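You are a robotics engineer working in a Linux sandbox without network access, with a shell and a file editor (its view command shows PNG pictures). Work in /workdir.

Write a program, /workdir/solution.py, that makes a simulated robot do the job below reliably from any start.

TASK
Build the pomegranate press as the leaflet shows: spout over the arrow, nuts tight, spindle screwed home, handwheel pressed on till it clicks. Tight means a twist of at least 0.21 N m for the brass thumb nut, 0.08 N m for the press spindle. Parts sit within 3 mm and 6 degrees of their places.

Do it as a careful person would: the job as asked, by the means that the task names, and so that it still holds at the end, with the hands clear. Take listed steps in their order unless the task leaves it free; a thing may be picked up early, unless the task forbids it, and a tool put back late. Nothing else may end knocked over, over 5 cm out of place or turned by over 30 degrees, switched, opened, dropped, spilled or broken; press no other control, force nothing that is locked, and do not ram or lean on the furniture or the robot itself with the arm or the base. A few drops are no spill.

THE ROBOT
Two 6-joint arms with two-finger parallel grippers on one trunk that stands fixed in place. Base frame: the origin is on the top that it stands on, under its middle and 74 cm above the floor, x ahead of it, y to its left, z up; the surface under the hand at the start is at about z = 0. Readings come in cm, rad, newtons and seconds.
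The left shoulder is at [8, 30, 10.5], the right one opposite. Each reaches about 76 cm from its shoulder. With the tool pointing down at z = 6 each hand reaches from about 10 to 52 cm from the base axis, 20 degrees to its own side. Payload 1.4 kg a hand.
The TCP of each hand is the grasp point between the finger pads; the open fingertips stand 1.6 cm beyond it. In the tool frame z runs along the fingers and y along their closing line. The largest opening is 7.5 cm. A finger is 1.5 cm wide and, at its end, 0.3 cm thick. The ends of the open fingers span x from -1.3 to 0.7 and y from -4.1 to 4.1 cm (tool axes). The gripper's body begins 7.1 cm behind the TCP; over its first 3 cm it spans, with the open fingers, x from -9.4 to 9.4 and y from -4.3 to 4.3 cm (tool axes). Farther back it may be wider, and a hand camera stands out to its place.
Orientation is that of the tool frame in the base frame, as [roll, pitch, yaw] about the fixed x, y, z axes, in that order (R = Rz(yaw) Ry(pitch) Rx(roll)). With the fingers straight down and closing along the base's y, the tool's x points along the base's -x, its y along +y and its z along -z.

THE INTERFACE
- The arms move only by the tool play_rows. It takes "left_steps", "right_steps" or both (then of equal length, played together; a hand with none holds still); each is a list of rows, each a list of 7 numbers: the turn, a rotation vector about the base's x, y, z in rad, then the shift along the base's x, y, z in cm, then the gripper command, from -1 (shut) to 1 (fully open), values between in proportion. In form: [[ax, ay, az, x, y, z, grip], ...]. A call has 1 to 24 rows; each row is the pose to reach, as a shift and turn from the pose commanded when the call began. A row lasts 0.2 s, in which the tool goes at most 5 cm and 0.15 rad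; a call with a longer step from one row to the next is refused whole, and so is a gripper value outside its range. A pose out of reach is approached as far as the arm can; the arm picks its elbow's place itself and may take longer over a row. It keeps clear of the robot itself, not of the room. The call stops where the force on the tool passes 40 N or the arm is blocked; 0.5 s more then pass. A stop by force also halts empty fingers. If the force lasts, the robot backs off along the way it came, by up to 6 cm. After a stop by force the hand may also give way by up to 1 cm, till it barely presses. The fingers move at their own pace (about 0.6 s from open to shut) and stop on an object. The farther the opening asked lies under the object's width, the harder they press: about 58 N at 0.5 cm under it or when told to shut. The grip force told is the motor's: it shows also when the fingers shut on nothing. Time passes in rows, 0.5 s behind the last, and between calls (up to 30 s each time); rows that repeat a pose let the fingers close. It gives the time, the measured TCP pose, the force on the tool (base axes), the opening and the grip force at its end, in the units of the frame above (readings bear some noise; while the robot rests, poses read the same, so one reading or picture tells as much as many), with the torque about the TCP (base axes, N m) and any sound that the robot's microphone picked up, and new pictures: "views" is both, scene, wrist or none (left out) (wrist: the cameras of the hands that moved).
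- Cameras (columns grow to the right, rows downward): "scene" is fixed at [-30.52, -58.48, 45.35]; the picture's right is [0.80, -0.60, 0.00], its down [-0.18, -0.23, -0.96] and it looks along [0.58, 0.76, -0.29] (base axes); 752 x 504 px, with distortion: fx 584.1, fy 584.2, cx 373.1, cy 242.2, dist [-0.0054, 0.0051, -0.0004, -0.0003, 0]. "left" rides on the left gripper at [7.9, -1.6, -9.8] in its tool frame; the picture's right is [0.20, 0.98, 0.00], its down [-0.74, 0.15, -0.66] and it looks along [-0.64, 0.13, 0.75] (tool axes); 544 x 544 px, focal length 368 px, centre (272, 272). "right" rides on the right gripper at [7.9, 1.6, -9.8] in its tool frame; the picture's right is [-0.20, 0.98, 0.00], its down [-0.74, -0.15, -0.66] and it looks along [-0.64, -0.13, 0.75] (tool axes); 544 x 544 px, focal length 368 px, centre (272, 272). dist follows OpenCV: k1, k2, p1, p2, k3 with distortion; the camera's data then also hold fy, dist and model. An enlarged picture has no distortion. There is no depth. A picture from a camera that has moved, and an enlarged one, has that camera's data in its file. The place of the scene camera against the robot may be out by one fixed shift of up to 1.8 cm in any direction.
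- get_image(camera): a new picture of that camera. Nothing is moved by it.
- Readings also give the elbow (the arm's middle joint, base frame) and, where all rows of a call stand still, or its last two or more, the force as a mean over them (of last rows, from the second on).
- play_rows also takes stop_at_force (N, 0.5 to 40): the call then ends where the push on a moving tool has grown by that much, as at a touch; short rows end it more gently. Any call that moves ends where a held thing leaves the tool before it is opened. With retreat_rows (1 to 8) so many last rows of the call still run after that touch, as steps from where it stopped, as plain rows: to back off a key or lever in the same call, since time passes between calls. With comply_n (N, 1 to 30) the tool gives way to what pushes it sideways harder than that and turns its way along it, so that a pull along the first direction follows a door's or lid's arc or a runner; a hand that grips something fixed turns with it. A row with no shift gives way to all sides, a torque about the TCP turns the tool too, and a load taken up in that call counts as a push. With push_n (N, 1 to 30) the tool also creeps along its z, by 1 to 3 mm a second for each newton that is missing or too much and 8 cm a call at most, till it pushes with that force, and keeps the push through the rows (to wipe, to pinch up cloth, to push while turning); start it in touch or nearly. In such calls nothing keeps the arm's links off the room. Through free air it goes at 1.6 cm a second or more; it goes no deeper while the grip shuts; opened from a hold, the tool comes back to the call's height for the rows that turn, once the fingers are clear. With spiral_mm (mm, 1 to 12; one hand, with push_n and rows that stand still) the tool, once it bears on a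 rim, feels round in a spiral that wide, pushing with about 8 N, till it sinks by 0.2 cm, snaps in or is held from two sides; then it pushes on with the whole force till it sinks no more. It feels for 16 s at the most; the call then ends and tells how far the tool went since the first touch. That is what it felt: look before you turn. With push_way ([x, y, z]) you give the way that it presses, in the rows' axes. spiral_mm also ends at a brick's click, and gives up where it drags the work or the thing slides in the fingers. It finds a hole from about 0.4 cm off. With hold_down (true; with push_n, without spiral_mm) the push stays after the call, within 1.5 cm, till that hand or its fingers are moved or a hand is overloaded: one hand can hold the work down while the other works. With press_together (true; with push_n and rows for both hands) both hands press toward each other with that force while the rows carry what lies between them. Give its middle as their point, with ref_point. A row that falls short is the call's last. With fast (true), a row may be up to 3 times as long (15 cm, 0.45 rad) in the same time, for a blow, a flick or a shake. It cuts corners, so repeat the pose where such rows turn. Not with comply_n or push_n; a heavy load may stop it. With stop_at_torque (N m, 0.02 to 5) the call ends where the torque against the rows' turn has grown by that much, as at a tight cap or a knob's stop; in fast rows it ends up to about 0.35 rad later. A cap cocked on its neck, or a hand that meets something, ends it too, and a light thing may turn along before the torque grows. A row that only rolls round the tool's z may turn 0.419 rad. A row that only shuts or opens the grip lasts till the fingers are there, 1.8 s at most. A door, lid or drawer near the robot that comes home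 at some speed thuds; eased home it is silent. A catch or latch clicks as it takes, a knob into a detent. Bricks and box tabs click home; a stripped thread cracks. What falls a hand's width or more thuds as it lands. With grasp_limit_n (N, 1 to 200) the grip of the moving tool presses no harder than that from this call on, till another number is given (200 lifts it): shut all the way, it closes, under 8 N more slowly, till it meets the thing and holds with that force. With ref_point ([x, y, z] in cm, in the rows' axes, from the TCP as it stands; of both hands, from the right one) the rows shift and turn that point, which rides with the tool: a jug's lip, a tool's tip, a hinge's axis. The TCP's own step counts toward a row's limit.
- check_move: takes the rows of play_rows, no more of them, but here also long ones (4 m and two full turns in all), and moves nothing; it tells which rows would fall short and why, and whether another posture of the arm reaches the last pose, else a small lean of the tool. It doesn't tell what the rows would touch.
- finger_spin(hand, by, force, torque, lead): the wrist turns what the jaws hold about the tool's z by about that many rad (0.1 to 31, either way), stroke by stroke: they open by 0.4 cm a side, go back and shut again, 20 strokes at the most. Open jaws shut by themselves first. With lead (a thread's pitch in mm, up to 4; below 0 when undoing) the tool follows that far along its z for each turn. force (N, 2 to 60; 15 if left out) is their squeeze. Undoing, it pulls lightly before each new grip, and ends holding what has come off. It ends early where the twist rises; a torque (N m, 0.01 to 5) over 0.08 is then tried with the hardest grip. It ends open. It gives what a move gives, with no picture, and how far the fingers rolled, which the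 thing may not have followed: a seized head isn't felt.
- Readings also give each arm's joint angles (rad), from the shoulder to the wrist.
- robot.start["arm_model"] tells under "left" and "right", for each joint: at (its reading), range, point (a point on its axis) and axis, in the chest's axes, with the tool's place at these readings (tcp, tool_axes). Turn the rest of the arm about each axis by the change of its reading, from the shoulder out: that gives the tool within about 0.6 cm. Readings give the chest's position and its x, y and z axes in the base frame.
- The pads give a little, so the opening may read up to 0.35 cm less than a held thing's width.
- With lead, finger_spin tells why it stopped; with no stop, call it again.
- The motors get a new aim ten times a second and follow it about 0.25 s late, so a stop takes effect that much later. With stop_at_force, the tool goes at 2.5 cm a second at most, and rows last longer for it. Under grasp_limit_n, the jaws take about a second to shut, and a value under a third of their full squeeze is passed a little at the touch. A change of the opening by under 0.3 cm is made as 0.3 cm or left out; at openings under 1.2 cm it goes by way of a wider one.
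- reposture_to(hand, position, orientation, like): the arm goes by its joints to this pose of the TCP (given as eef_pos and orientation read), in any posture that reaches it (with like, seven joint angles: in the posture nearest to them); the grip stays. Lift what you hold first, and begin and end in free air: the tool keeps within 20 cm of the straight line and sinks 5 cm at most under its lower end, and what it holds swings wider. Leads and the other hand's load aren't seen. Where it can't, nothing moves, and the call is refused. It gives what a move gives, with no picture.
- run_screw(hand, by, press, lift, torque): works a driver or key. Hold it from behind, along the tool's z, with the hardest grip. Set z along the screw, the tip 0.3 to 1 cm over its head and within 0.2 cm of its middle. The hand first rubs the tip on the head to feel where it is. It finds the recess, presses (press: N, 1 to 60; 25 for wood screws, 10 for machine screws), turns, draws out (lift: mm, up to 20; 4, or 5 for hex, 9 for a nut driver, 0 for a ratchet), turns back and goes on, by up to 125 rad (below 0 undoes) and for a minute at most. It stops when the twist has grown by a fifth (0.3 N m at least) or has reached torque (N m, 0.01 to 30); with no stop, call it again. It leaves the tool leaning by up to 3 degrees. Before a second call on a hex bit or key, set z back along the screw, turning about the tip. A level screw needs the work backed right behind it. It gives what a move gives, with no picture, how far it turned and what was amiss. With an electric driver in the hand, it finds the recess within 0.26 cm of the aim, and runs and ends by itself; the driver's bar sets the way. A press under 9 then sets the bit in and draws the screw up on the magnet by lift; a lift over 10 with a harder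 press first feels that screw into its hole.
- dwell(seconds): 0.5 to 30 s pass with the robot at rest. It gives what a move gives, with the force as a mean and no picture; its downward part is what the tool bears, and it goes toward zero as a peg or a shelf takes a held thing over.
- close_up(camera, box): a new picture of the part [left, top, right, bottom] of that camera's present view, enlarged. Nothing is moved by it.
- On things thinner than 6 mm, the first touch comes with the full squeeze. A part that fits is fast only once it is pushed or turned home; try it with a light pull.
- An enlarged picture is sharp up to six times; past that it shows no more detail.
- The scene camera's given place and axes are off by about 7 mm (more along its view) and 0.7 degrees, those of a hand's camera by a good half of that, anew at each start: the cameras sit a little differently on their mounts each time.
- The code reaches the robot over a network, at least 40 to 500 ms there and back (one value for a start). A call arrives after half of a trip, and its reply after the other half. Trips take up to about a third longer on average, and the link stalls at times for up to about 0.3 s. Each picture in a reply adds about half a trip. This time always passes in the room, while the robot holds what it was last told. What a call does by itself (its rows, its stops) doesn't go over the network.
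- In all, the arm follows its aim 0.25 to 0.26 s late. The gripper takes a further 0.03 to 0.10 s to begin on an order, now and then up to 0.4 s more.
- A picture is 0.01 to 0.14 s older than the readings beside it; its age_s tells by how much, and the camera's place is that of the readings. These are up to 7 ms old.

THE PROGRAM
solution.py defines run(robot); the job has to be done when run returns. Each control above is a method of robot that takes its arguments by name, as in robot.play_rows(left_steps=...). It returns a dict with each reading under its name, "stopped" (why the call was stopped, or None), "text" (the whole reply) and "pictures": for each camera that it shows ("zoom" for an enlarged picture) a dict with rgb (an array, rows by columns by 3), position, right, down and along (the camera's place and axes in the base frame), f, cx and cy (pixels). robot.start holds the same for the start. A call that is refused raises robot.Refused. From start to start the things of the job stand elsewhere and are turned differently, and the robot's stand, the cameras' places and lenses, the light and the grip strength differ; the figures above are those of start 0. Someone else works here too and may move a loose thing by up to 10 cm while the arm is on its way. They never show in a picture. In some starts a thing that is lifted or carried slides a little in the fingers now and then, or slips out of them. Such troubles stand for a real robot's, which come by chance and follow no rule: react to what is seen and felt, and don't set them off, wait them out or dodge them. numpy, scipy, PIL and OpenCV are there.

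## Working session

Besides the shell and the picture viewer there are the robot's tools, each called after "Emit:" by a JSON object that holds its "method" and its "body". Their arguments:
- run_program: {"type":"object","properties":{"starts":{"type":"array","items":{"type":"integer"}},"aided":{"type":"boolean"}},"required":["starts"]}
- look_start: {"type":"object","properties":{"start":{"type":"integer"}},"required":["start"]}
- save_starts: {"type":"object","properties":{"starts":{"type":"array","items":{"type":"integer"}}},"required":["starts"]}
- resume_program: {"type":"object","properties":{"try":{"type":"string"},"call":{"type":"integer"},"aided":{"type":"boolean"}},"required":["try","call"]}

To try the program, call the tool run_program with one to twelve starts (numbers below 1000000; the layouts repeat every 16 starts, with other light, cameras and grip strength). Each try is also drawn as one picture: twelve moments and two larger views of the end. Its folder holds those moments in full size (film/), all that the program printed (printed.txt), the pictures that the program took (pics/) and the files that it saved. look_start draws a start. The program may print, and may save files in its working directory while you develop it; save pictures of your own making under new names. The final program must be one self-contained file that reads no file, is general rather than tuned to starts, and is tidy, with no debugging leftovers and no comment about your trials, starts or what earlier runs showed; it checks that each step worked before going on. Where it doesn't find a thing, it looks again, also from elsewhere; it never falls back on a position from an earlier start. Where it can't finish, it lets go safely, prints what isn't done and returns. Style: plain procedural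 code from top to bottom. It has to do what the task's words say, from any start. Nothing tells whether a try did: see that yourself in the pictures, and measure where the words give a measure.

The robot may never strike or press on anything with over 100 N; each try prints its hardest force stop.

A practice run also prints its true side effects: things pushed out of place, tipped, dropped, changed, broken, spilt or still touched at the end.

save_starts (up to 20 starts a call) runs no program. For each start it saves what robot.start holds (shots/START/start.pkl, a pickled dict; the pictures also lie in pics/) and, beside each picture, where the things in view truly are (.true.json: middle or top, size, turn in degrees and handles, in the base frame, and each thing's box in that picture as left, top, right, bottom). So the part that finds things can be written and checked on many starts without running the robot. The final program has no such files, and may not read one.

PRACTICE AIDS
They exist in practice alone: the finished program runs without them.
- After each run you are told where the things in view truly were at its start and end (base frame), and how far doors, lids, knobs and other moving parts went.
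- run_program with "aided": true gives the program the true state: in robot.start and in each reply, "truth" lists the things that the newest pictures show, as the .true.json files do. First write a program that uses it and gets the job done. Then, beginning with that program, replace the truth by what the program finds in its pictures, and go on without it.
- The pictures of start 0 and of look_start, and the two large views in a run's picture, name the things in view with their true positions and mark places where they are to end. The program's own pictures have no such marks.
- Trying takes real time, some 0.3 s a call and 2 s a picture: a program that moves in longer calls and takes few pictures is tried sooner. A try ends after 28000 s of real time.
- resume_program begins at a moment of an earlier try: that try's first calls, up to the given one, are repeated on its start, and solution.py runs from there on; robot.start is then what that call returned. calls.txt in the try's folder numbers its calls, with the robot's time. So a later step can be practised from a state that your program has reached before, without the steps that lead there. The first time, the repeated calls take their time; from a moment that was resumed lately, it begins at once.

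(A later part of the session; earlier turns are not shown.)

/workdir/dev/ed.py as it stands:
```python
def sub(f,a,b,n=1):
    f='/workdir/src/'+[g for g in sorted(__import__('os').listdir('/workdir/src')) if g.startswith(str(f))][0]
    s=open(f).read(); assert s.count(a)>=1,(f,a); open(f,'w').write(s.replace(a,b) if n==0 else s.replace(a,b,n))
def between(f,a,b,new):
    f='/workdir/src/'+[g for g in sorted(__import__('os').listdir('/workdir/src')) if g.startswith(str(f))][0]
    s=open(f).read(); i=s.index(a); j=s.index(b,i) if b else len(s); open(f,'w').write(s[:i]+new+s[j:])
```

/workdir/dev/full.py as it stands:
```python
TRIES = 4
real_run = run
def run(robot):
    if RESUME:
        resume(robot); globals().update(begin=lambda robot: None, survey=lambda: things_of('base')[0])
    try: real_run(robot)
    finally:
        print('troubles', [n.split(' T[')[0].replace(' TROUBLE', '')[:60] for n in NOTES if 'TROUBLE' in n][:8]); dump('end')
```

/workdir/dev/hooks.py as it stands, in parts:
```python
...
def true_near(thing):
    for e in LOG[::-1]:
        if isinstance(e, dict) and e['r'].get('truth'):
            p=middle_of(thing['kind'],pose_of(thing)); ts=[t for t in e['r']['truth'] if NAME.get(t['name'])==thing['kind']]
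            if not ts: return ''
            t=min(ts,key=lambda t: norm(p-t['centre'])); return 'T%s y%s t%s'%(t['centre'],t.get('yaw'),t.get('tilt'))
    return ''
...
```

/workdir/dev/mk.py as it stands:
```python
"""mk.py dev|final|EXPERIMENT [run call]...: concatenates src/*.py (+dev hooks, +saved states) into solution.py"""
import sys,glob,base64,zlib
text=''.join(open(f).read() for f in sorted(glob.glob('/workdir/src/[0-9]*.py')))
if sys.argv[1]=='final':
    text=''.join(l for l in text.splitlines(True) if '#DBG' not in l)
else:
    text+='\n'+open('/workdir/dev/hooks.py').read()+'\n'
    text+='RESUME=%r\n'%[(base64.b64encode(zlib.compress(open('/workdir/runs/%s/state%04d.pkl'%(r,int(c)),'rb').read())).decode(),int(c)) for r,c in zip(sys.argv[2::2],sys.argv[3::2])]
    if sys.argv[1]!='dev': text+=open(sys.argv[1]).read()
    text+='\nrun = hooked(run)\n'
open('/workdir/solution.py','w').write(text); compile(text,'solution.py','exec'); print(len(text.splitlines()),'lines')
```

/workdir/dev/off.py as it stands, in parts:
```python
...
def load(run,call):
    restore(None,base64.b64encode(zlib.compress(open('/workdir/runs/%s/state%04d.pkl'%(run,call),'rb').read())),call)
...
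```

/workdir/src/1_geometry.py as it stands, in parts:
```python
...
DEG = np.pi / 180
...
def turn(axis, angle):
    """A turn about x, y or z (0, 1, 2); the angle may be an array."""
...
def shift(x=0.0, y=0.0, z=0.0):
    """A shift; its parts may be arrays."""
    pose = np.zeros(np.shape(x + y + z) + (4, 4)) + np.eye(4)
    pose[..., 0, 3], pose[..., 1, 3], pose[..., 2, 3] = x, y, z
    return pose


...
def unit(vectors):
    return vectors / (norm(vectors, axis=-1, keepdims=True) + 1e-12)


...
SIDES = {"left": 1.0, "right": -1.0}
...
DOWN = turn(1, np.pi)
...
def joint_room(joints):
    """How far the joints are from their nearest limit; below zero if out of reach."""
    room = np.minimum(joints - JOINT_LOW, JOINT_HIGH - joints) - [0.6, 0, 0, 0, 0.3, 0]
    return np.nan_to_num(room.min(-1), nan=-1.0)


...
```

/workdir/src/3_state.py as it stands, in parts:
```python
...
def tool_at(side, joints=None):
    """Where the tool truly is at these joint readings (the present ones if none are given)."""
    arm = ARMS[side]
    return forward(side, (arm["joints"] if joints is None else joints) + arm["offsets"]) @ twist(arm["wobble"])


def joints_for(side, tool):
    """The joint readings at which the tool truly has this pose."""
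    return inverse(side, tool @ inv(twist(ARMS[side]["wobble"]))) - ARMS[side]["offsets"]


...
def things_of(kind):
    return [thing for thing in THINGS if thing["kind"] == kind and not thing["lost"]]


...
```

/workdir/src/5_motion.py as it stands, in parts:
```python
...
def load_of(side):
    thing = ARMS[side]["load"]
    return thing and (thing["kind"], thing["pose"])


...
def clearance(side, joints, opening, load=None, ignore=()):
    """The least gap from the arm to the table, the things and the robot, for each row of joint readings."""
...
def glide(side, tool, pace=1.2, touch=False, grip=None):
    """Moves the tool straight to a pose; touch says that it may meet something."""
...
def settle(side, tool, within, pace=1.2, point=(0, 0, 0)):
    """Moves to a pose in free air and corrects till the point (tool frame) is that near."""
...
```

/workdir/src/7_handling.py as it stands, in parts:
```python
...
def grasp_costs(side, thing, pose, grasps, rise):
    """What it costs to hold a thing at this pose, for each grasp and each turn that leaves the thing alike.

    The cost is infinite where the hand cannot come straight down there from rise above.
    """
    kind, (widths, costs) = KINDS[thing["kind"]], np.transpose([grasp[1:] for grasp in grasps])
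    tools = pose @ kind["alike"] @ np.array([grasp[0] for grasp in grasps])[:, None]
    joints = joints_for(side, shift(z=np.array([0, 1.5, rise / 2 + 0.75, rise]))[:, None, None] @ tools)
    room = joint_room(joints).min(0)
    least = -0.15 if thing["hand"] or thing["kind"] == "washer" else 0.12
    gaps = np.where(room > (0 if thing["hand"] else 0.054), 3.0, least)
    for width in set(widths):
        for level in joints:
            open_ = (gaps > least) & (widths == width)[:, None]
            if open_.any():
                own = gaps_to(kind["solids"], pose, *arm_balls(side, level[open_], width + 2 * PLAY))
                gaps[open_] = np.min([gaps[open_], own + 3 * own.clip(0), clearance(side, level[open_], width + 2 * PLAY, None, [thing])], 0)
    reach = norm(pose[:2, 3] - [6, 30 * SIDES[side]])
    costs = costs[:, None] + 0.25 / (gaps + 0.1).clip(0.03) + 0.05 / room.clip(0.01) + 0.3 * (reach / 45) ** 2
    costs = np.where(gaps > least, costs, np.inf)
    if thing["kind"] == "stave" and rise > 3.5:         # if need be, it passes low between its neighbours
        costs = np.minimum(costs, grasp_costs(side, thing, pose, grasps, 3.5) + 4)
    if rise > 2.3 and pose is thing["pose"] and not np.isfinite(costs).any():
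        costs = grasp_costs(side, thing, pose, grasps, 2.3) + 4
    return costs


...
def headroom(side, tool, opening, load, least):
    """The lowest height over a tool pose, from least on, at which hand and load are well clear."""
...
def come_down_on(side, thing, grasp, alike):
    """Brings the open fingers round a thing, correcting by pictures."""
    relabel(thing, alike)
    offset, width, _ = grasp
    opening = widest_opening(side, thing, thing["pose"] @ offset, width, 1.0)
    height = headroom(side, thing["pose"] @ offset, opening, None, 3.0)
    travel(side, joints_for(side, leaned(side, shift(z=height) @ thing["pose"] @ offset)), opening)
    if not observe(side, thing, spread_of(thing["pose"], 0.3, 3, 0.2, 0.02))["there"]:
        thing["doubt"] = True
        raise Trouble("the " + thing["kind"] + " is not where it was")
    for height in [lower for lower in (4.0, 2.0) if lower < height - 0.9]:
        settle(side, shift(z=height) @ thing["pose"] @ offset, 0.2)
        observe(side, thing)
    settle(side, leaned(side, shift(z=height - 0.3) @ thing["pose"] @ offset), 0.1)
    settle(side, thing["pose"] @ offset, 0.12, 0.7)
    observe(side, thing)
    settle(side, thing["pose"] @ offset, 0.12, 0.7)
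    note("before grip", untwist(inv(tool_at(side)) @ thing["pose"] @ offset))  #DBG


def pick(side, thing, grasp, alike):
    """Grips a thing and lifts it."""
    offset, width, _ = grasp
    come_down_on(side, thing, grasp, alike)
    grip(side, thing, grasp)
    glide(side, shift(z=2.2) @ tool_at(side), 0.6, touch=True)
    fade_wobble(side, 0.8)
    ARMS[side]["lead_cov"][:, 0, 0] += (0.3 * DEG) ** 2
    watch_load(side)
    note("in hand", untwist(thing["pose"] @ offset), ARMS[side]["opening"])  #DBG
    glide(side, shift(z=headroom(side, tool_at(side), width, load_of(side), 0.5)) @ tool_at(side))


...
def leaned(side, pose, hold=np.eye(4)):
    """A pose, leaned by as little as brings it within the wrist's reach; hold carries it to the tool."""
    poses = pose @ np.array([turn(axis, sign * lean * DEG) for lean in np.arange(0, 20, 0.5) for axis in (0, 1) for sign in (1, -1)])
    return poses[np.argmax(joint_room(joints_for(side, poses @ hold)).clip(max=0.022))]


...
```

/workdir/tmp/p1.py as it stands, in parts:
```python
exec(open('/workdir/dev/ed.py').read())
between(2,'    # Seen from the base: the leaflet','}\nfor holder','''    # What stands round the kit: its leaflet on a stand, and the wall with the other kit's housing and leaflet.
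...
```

```bash
cd /workdir && python - <<'E'
exec(open('/workdir/dev/ed.py').read())
sub(7,'if rise > 2.3 and','if rise > 1.5 and'); sub(7,'grasps, 2.3) + 4','grasps, 1.5) + 4')
sub(7,'''    glide(side, shift(z=2.2) @ tool_at(side), 0.6, touch=True)''','''    glide(side, leaned(side, shift(z=2.2) @ tool_at(side)), 0.6, touch=True)''')
sub(7,'''    glide(side, shift(z=headroom(side, tool_at(side), width, load_of(side), 0.5)) @ tool_at(side))''','''    glide(side, leaned(side, shift(z=headroom(side, tool_at(side), width, load_of(side), 0.5)) @ tool_at(side)))''')
sub(7,'''        settle(side, shift(z=height) @ thing["pose"] @ offset, 0.2)''','''        settle(side, leaned(side, shift(z=height) @ thing["pose"] @ offset), 0.2)''')
E
(python tmp/s12.py 021_start24 -1.2 > tmp/o1.txt 2>&1 &  python tmp/s12.py 021_start26 2 > tmp/o2.txt 2>&1; wait); tail -n +9 tmp/o1.txt; grep -vE "plan stave" tmp/o2.txt
```

```text
  File "all", line 1901, in set_in
  File "all", line 1877, in bring
  File "all", line 1668, in draw_near
Trouble: the hand cannot get at the wheel

90: plan pan 0 1.42 0.57 grasp [-0.   -0.   -2.09  6.03 -3.28  2.1 ] False
99: route care 0.85
106: plan floor 0 2.56 1.31 grasp [ 0.   -0.35  0.   -0.39  4.5   2.17] False
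121: plan stave 0 4.12 1.46 grasp [ 0.55 -0.55  1.5  -0.   -0.6   7.04] False
136: plan stave 0 4.00 0.82 grasp [ 0.55 -0.55  1.5  -0.   -0.6   7.04] False
151: plan stave 0 2.27 0.84 grasp [ 0.   -0.52  0.   -0.42  0.    7.13] False
167: plan stave 0 6.05 2.15 grasp [ 0.   -0.52  0.   -0.42  0.    7.13] False
182: plan stave 0 6.27 2.17 grasp [ 0.   -0.52  0.   -0.42  0.    7.13] False
198: plan stave 0 6.55 4.92 grasp [ 0.   -0.35  0.   -0.36  0.    7.2 ] False
215: plan stave 0 7.31 4.77 grasp [ 0.   -0.17  0.   -0.28  0.    7.26] [11.59 50.93  0.  ]
230: plan stave 0 1.71 0.64 grasp [ 0.   -0.35  0.   -0.36  0.    7.2 ] False
245: plan stave 0 11.49 8.89 grasp [ 0.   -0.17  0.   -0.28  0.    7.26] [11.59 50.93  0.  ]
259: plan stave 0 1.63 0.64 grasp [ 0.   -0.35  0.   -0.36  0.    7.2 ] False
274: plan hoop 0 2.33 0.90 grasp [ 0.27 -0.    3.13  0.31  4.78  1.8 ] False
289: plan plunger 0 2.81 1.65 grasp [ 0.   -1.05  0.   -0.39  0.    7.12] False
305: plan bar 0 4.52 1.80 grasp [0.   0.7  0.   2.52 0.   1.69] False
321: plan washer 0 2.58 0.90 grasp [ 0.   -0.52  0.   -0.59  0.    1.17] False
337: plan washer 0 2.50 0.92 grasp [ 0.   -0.52  0.   -0.59  0.    1.17] False
352: plan nut 0 1.99 0.97 grasp [0.   0.7  0.   0.26 0.   1.92] False
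370: turning 0 [ 0.   -0.7   0.   -0.52  0.    1.7 ] 4.00
394: plan nut 0 1.93 0.85 grasp [ 0.   -0.7   0.   -0.52  0.    1.7 ] False
410: turning 0 [ 0.   -0.7   0.   -0.52  0.    1.7 ] 4.00
433: plan spindle 0 3.73 2.12 grasp [-0.   -1.75 -0.   -0.46  0.    4.92] False
449: turning 0 [ 0.   -0.7   0.   -0.47  0.    5.45] 4.00
472: TROUBLE the hand cannot get at the wheel  
472: TROUBLE the hand cannot get at the wheel  
472: TROUBLE the hand cannot get at the wheel  
49.689083099365234 2690
51: plan pan 0 1.28 0.45 grasp [ 0.   -0.    1.31 -6.67  1.61  2.1 ] False
65: plan floor 0 1.73 0.64 grasp [ 0.03 -0.17  0.39 -1.93  4.07  2.23] False
222: plan hoop 1 3.02 1.01 grasp [ 0.    0.17  0.   -0.2   4.78  1.89] False
238: plan plunger 0 1.25 0.60 grasp [ 0.   -0.35  0.   -0.35  0.    5.39] False
256: plan bar 0 5.80 1.63 grasp [ 0.   -0.    0.   -0.08  0.    1.85] [34.98 35.03  0.  ]
270: plan bar 0 2.94 1.18 grasp [0.   0.52 0.   0.38 0.   1.77] False
287: plan washer 1 3.14 0.95 grasp [ 0.   -0.7   0.   -0.76  0.    1.05] False
303: plan washer 1 2.55 0.97 grasp [ 0.   -0.35  0.   -0.4   0.    1.26] False
318: plan nut 1 2.46 0.74 grasp [ 0.   -0.7   0.   -0.64  0.    1.99] False
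333: turning 0 [ 0.   -0.52  0.   -0.45  0.    1.78] 4.00
356: plan nut 1 1.84 0.78 grasp [0.   0.7  0.   0.26 0.   1.92] False
373: turning 1 [ 0.   -0.87  0.   -0.57  0.    1.61] 5.00
397: plan spindle 1 1.60 0.87 grasp [ 0.   -0.7   0.   -0.47  0.    5.45] False
414: turning 0 [ 0.   -0.87  0.   -0.51  0.    5.37] 5.00
438: plan wheel 0 2.07 1.10 grasp [ 0.   -0.52  0.   -0.51  0.    2.44] False
61.28178834915161 3104
```

```bash
cd /workdir && cat > tmp/s13.py <<'E'
exec(open('/workdir/dev/off.py').read())
def state(run): return int(sorted(glob.glob(f'/workdir/runs/{run}/state*.pkl'))[0][-8:-4])
run='021_start24'; load(run,state(run)); base=things_of('base')[0]; thing=things_of('wheel')[0]; side='left'
for k in('plunger','floor'): things_of(k)[0]['lost']=True
print(thing['pose'][:3,3], true_near(thing))
out = unit(thing["pose"][:3, 3] * [1, 1, 0] - [6, 30 * SIDES[side], 0]); print(norm(thing["pose"][:3, 3] * [1, 1, 0] - [6, 30 * SIDES[side], 0]))
for dh in (-8,0,8):
  heading = turn(2, np.arctan2(out[1], out[0])+dh*DEG)
  for short in (2.0,2.8,3.2):
    for roll in (90,-90):
        P=np.arange(50,72,2); holds=np.array([heading @ shift(-short, 0, 0.6) @ turn(1, -pitch * DEG) @ DOWN @ turn(2, roll * DEG) @ shift(z=-1.5) for pitch in P])
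        J=joints_for(side, shift(z=np.array([0, 2.5]))[:, None] @ shift(*thing["pose"][:3, 3]) @ holds)
        print(dh,short,roll,joint_room(J).min(0),clearance(side,np.nan_to_num(J[0]),0.0,None,[thing]))
print(J[0])
import json
d=json.load(open('/workdir/shots/8/pics/000_scene.true.json')); print(str(d)[:300])
E
python tmp/s13.py; grep -o "handwheel middle[^;]*" -r runs/*/printed.txt | head -3; python - <<'E'
import pickle
d=pickle.load(open('/workdir/runs/021_start24/log.pkl','rb'))
seen={}
for e in d['log']:
    for t in e['r'].get('truth') or []: seen[t['name']+str(t['centre'])]=1
print([k for k in seen if 'stave' not in k][:30])
E
```

```text
[58.4  85.71  0.02] 
76.48359401961038
-8 2.0 90 [-1.   -1.   -1.    0.37  0.43  0.43  0.44  0.44  0.44  0.45  0.45] [ 3.    3.    3.   -2.4  -2.32 -2.25 -2.19 -2.14 -2.15 -2.47 -2.77]
-8 2.0 -90 [-1.   -1.   -1.   -1.   -1.   -1.   -1.    0.52  0.6   0.59  0.58] [ 3.    3.    3.    3.    3.    3.   -1.84 -1.84 -1.85 -1.88 -1.92]
-8 2.8 90 [-1.   -1.    0.43  0.43  0.43  0.43  0.44  0.44  0.44  0.45  0.45] [ 3.    3.   -1.88 -1.82 -1.89 -1.95 -2.01 -2.06 -2.15 -2.25 -2.17]
-8 2.8 -90 [-1.   -1.   -1.   -1.   -1.    0.47  0.59  0.6   0.6   0.59  0.58] [ 3.    3.    3.    3.    3.   -1.31 -1.3  -1.3  -1.31 -1.5  -1.71]
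-8 3.2 90 [-1.   -1.    0.43  0.43  0.43  0.43  0.44  0.44  0.44  0.45  0.45] [ 3.   -1.92 -2.   -2.07 -2.14 -2.2  -2.26 -2.31 -2.36 -2.32 -2.28]
-8 3.2 -90 [-1.   -1.   -1.   -1.    0.41  0.57  0.61  0.61  0.6   0.59  0.58] [ 3.    3.    3.    3.   -1.11 -1.06 -1.2  -1.33 -1.45 -1.56 -1.85]
0 2.0 90 [-1.   -1.   -1.   -1.   -1.    0.53  0.52  0.52  0.52  0.52  0.51] [ 3.    3.    3.    3.   -3.32 -3.41 -3.47 -3.51 -3.55 -3.53 -3.18]
0 2.0 -90 [-1.   -1.   -1.   -1.    0.38  0.53  0.52  0.52  0.52  0.52  0.52] [ 3.    3.    3.    3.   -1.44 -1.26 -1.08 -0.92 -0.84 -0.79 -0.74]
0 2.8 90 [-1.   -1.   -1.    0.45  0.53  0.53  0.52  0.52  0.52  0.52  0.52] [ 3.    3.    3.   -2.98 -3.32 -3.65 -3.59 -3.55 -3.51 -3.48 -3.18]
0 2.8 -90 [-1.   -1.   -1.    0.46  0.53  0.53  0.52  0.52  0.52  0.52  0.52] [ 3.    3.    3.   -1.36 -1.37 -1.37 -1.36 -1.34 -1.31 -1.27 -1.21]
0 3.2 90 [-1.   -1.    0.37  0.53  0.53  0.53  0.52  0.52  0.52  0.52  0.52] [ 3.    3.   -2.65 -2.98 -3.32 -3.38 -3.32 -3.28 -3.24 -3.21 -3.18]
0 3.2 -90 [-1.   -1.    0.38  0.53  0.53  0.53  0.53  0.52  0.52  0.52  0.52] [ 3.    3.   -1.57 -1.6  -1.61 -1.61 -1.6  -1.58 -1.55 -1.5  -1.45]
8 2.0 90 [-1.   -1.   -1.   -1.   -1.   -1.   -1.    0.51  0.6   0.59  0.58] [ 3.    3.    3.    3.    3.    3.   -3.69 -3.78 -3.82 -3.71 -3.59]
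8 2.0 -90 [-1.   -1.   -1.    0.38  0.43  0.44  0.44  0.44  0.44  0.45  0.45] [ 3.    3.    3.   -3.58 -3.42 -3.27 -3.13 -2.99 -2.86 -2.74 -2.62]
8 2.8 90 [-1.   -1.   -1.   -1.   -1.    0.46  0.59  0.6   0.6   0.59  0.58] [ 3.    3.    3.    3.    3.   -3.66 -3.76 -3.73 -3.69 -3.59 -3.72]
8 2.8 -90 [-1.   -1.    0.43  0.43  0.43  0.43  0.44  0.44  0.44  0.45  0.45] [ 3.    3.   -3.3  -3.13 -2.97 -2.82 -2.68 -2.54 -2.41 -2.28 -2.17]
8 3.2 90 [-1.   -1.   -1.   -1.    0.4   0.56  0.61  0.61  0.6   0.59  0.58] [ 3.    3.    3.    3.   -3.32 -3.58 -3.54 -3.5  -3.47 -3.44 -3.52]
8 3.2 -90 [-1.   -1.    0.43  0.43  0.43  0.43  0.44  0.44  0.44  0.45  0.45] [ 3.   -3.24 -3.07 -2.91 -2.75 -2.6  -2.45 -2.31 -2.18 -2.06 -1.94]
[[-0.87   nan   nan   nan  1.65  1.64]
 [-0.87  1.32  0.52  0.48  1.65  1.64]
 [-0.87  1.27  0.66  0.36  1.66  1.63]
 [-0.87  1.23  0.76  0.26  1.66  1.63]
 [-0.87  1.21  0.83  0.18  1.66  1.63]
 [-0.87  1.19  0.9   0.09  1.66  1.62]
 [-0.87  1.18  0.95  0.01  1.67  1.62]
 [-0.86  1.18  1.   -0.06  1.67  1.62]
 [-0.86  1.17  1.04 -0.13  1.67  1.62]
 [-0.86  1.17  1.07 -0.2   1.67  1.61]
 [-0.86  1.18  1.1  -0.27  1.67  1.61]]
{'time_s': 0.0, 'things': [{'name': 'juice pan', 'centre': [4.2, 64.0, 1.1], 'size': [14.0, 16.4, 2.2], 'yaw': 158.0, 'tilt': 0, 'foot_top_z': [0.0, 2.2], 'box': [381, 334, 461, 407]}, {'name': 'basket floor', 'centre': [38.9, 72.8, 0.9], 'size': [11.4, 11.4, 1.8], 'yaw': -92.0, 'tilt': 0, 'foot_top
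['juice pan[4.2, 64.0, 1.1]', 'basket floor[38.9, 72.8, 0.9]', 'basket hoop[33.4, 34.4, 0.9]', 'pressing plunger[38.0, 87.4, 4.2]', 'crossbar[39.9, 54.0, 0.8]', 'washer[36.1, 22.0, 2.7]', 'washer[36.1, 18.0, 2.7]', 'brass thumb nut[36.0, 54.7, 1.0]']
```

```bash
cd /workdir && python dev/mk.py dev/full.py && df -h /workdir | tail -1 && du -sh runs
```

```text
2079 lines
/dev/vda        252G  2.7G   79G   4% /
1.2G	runs
```

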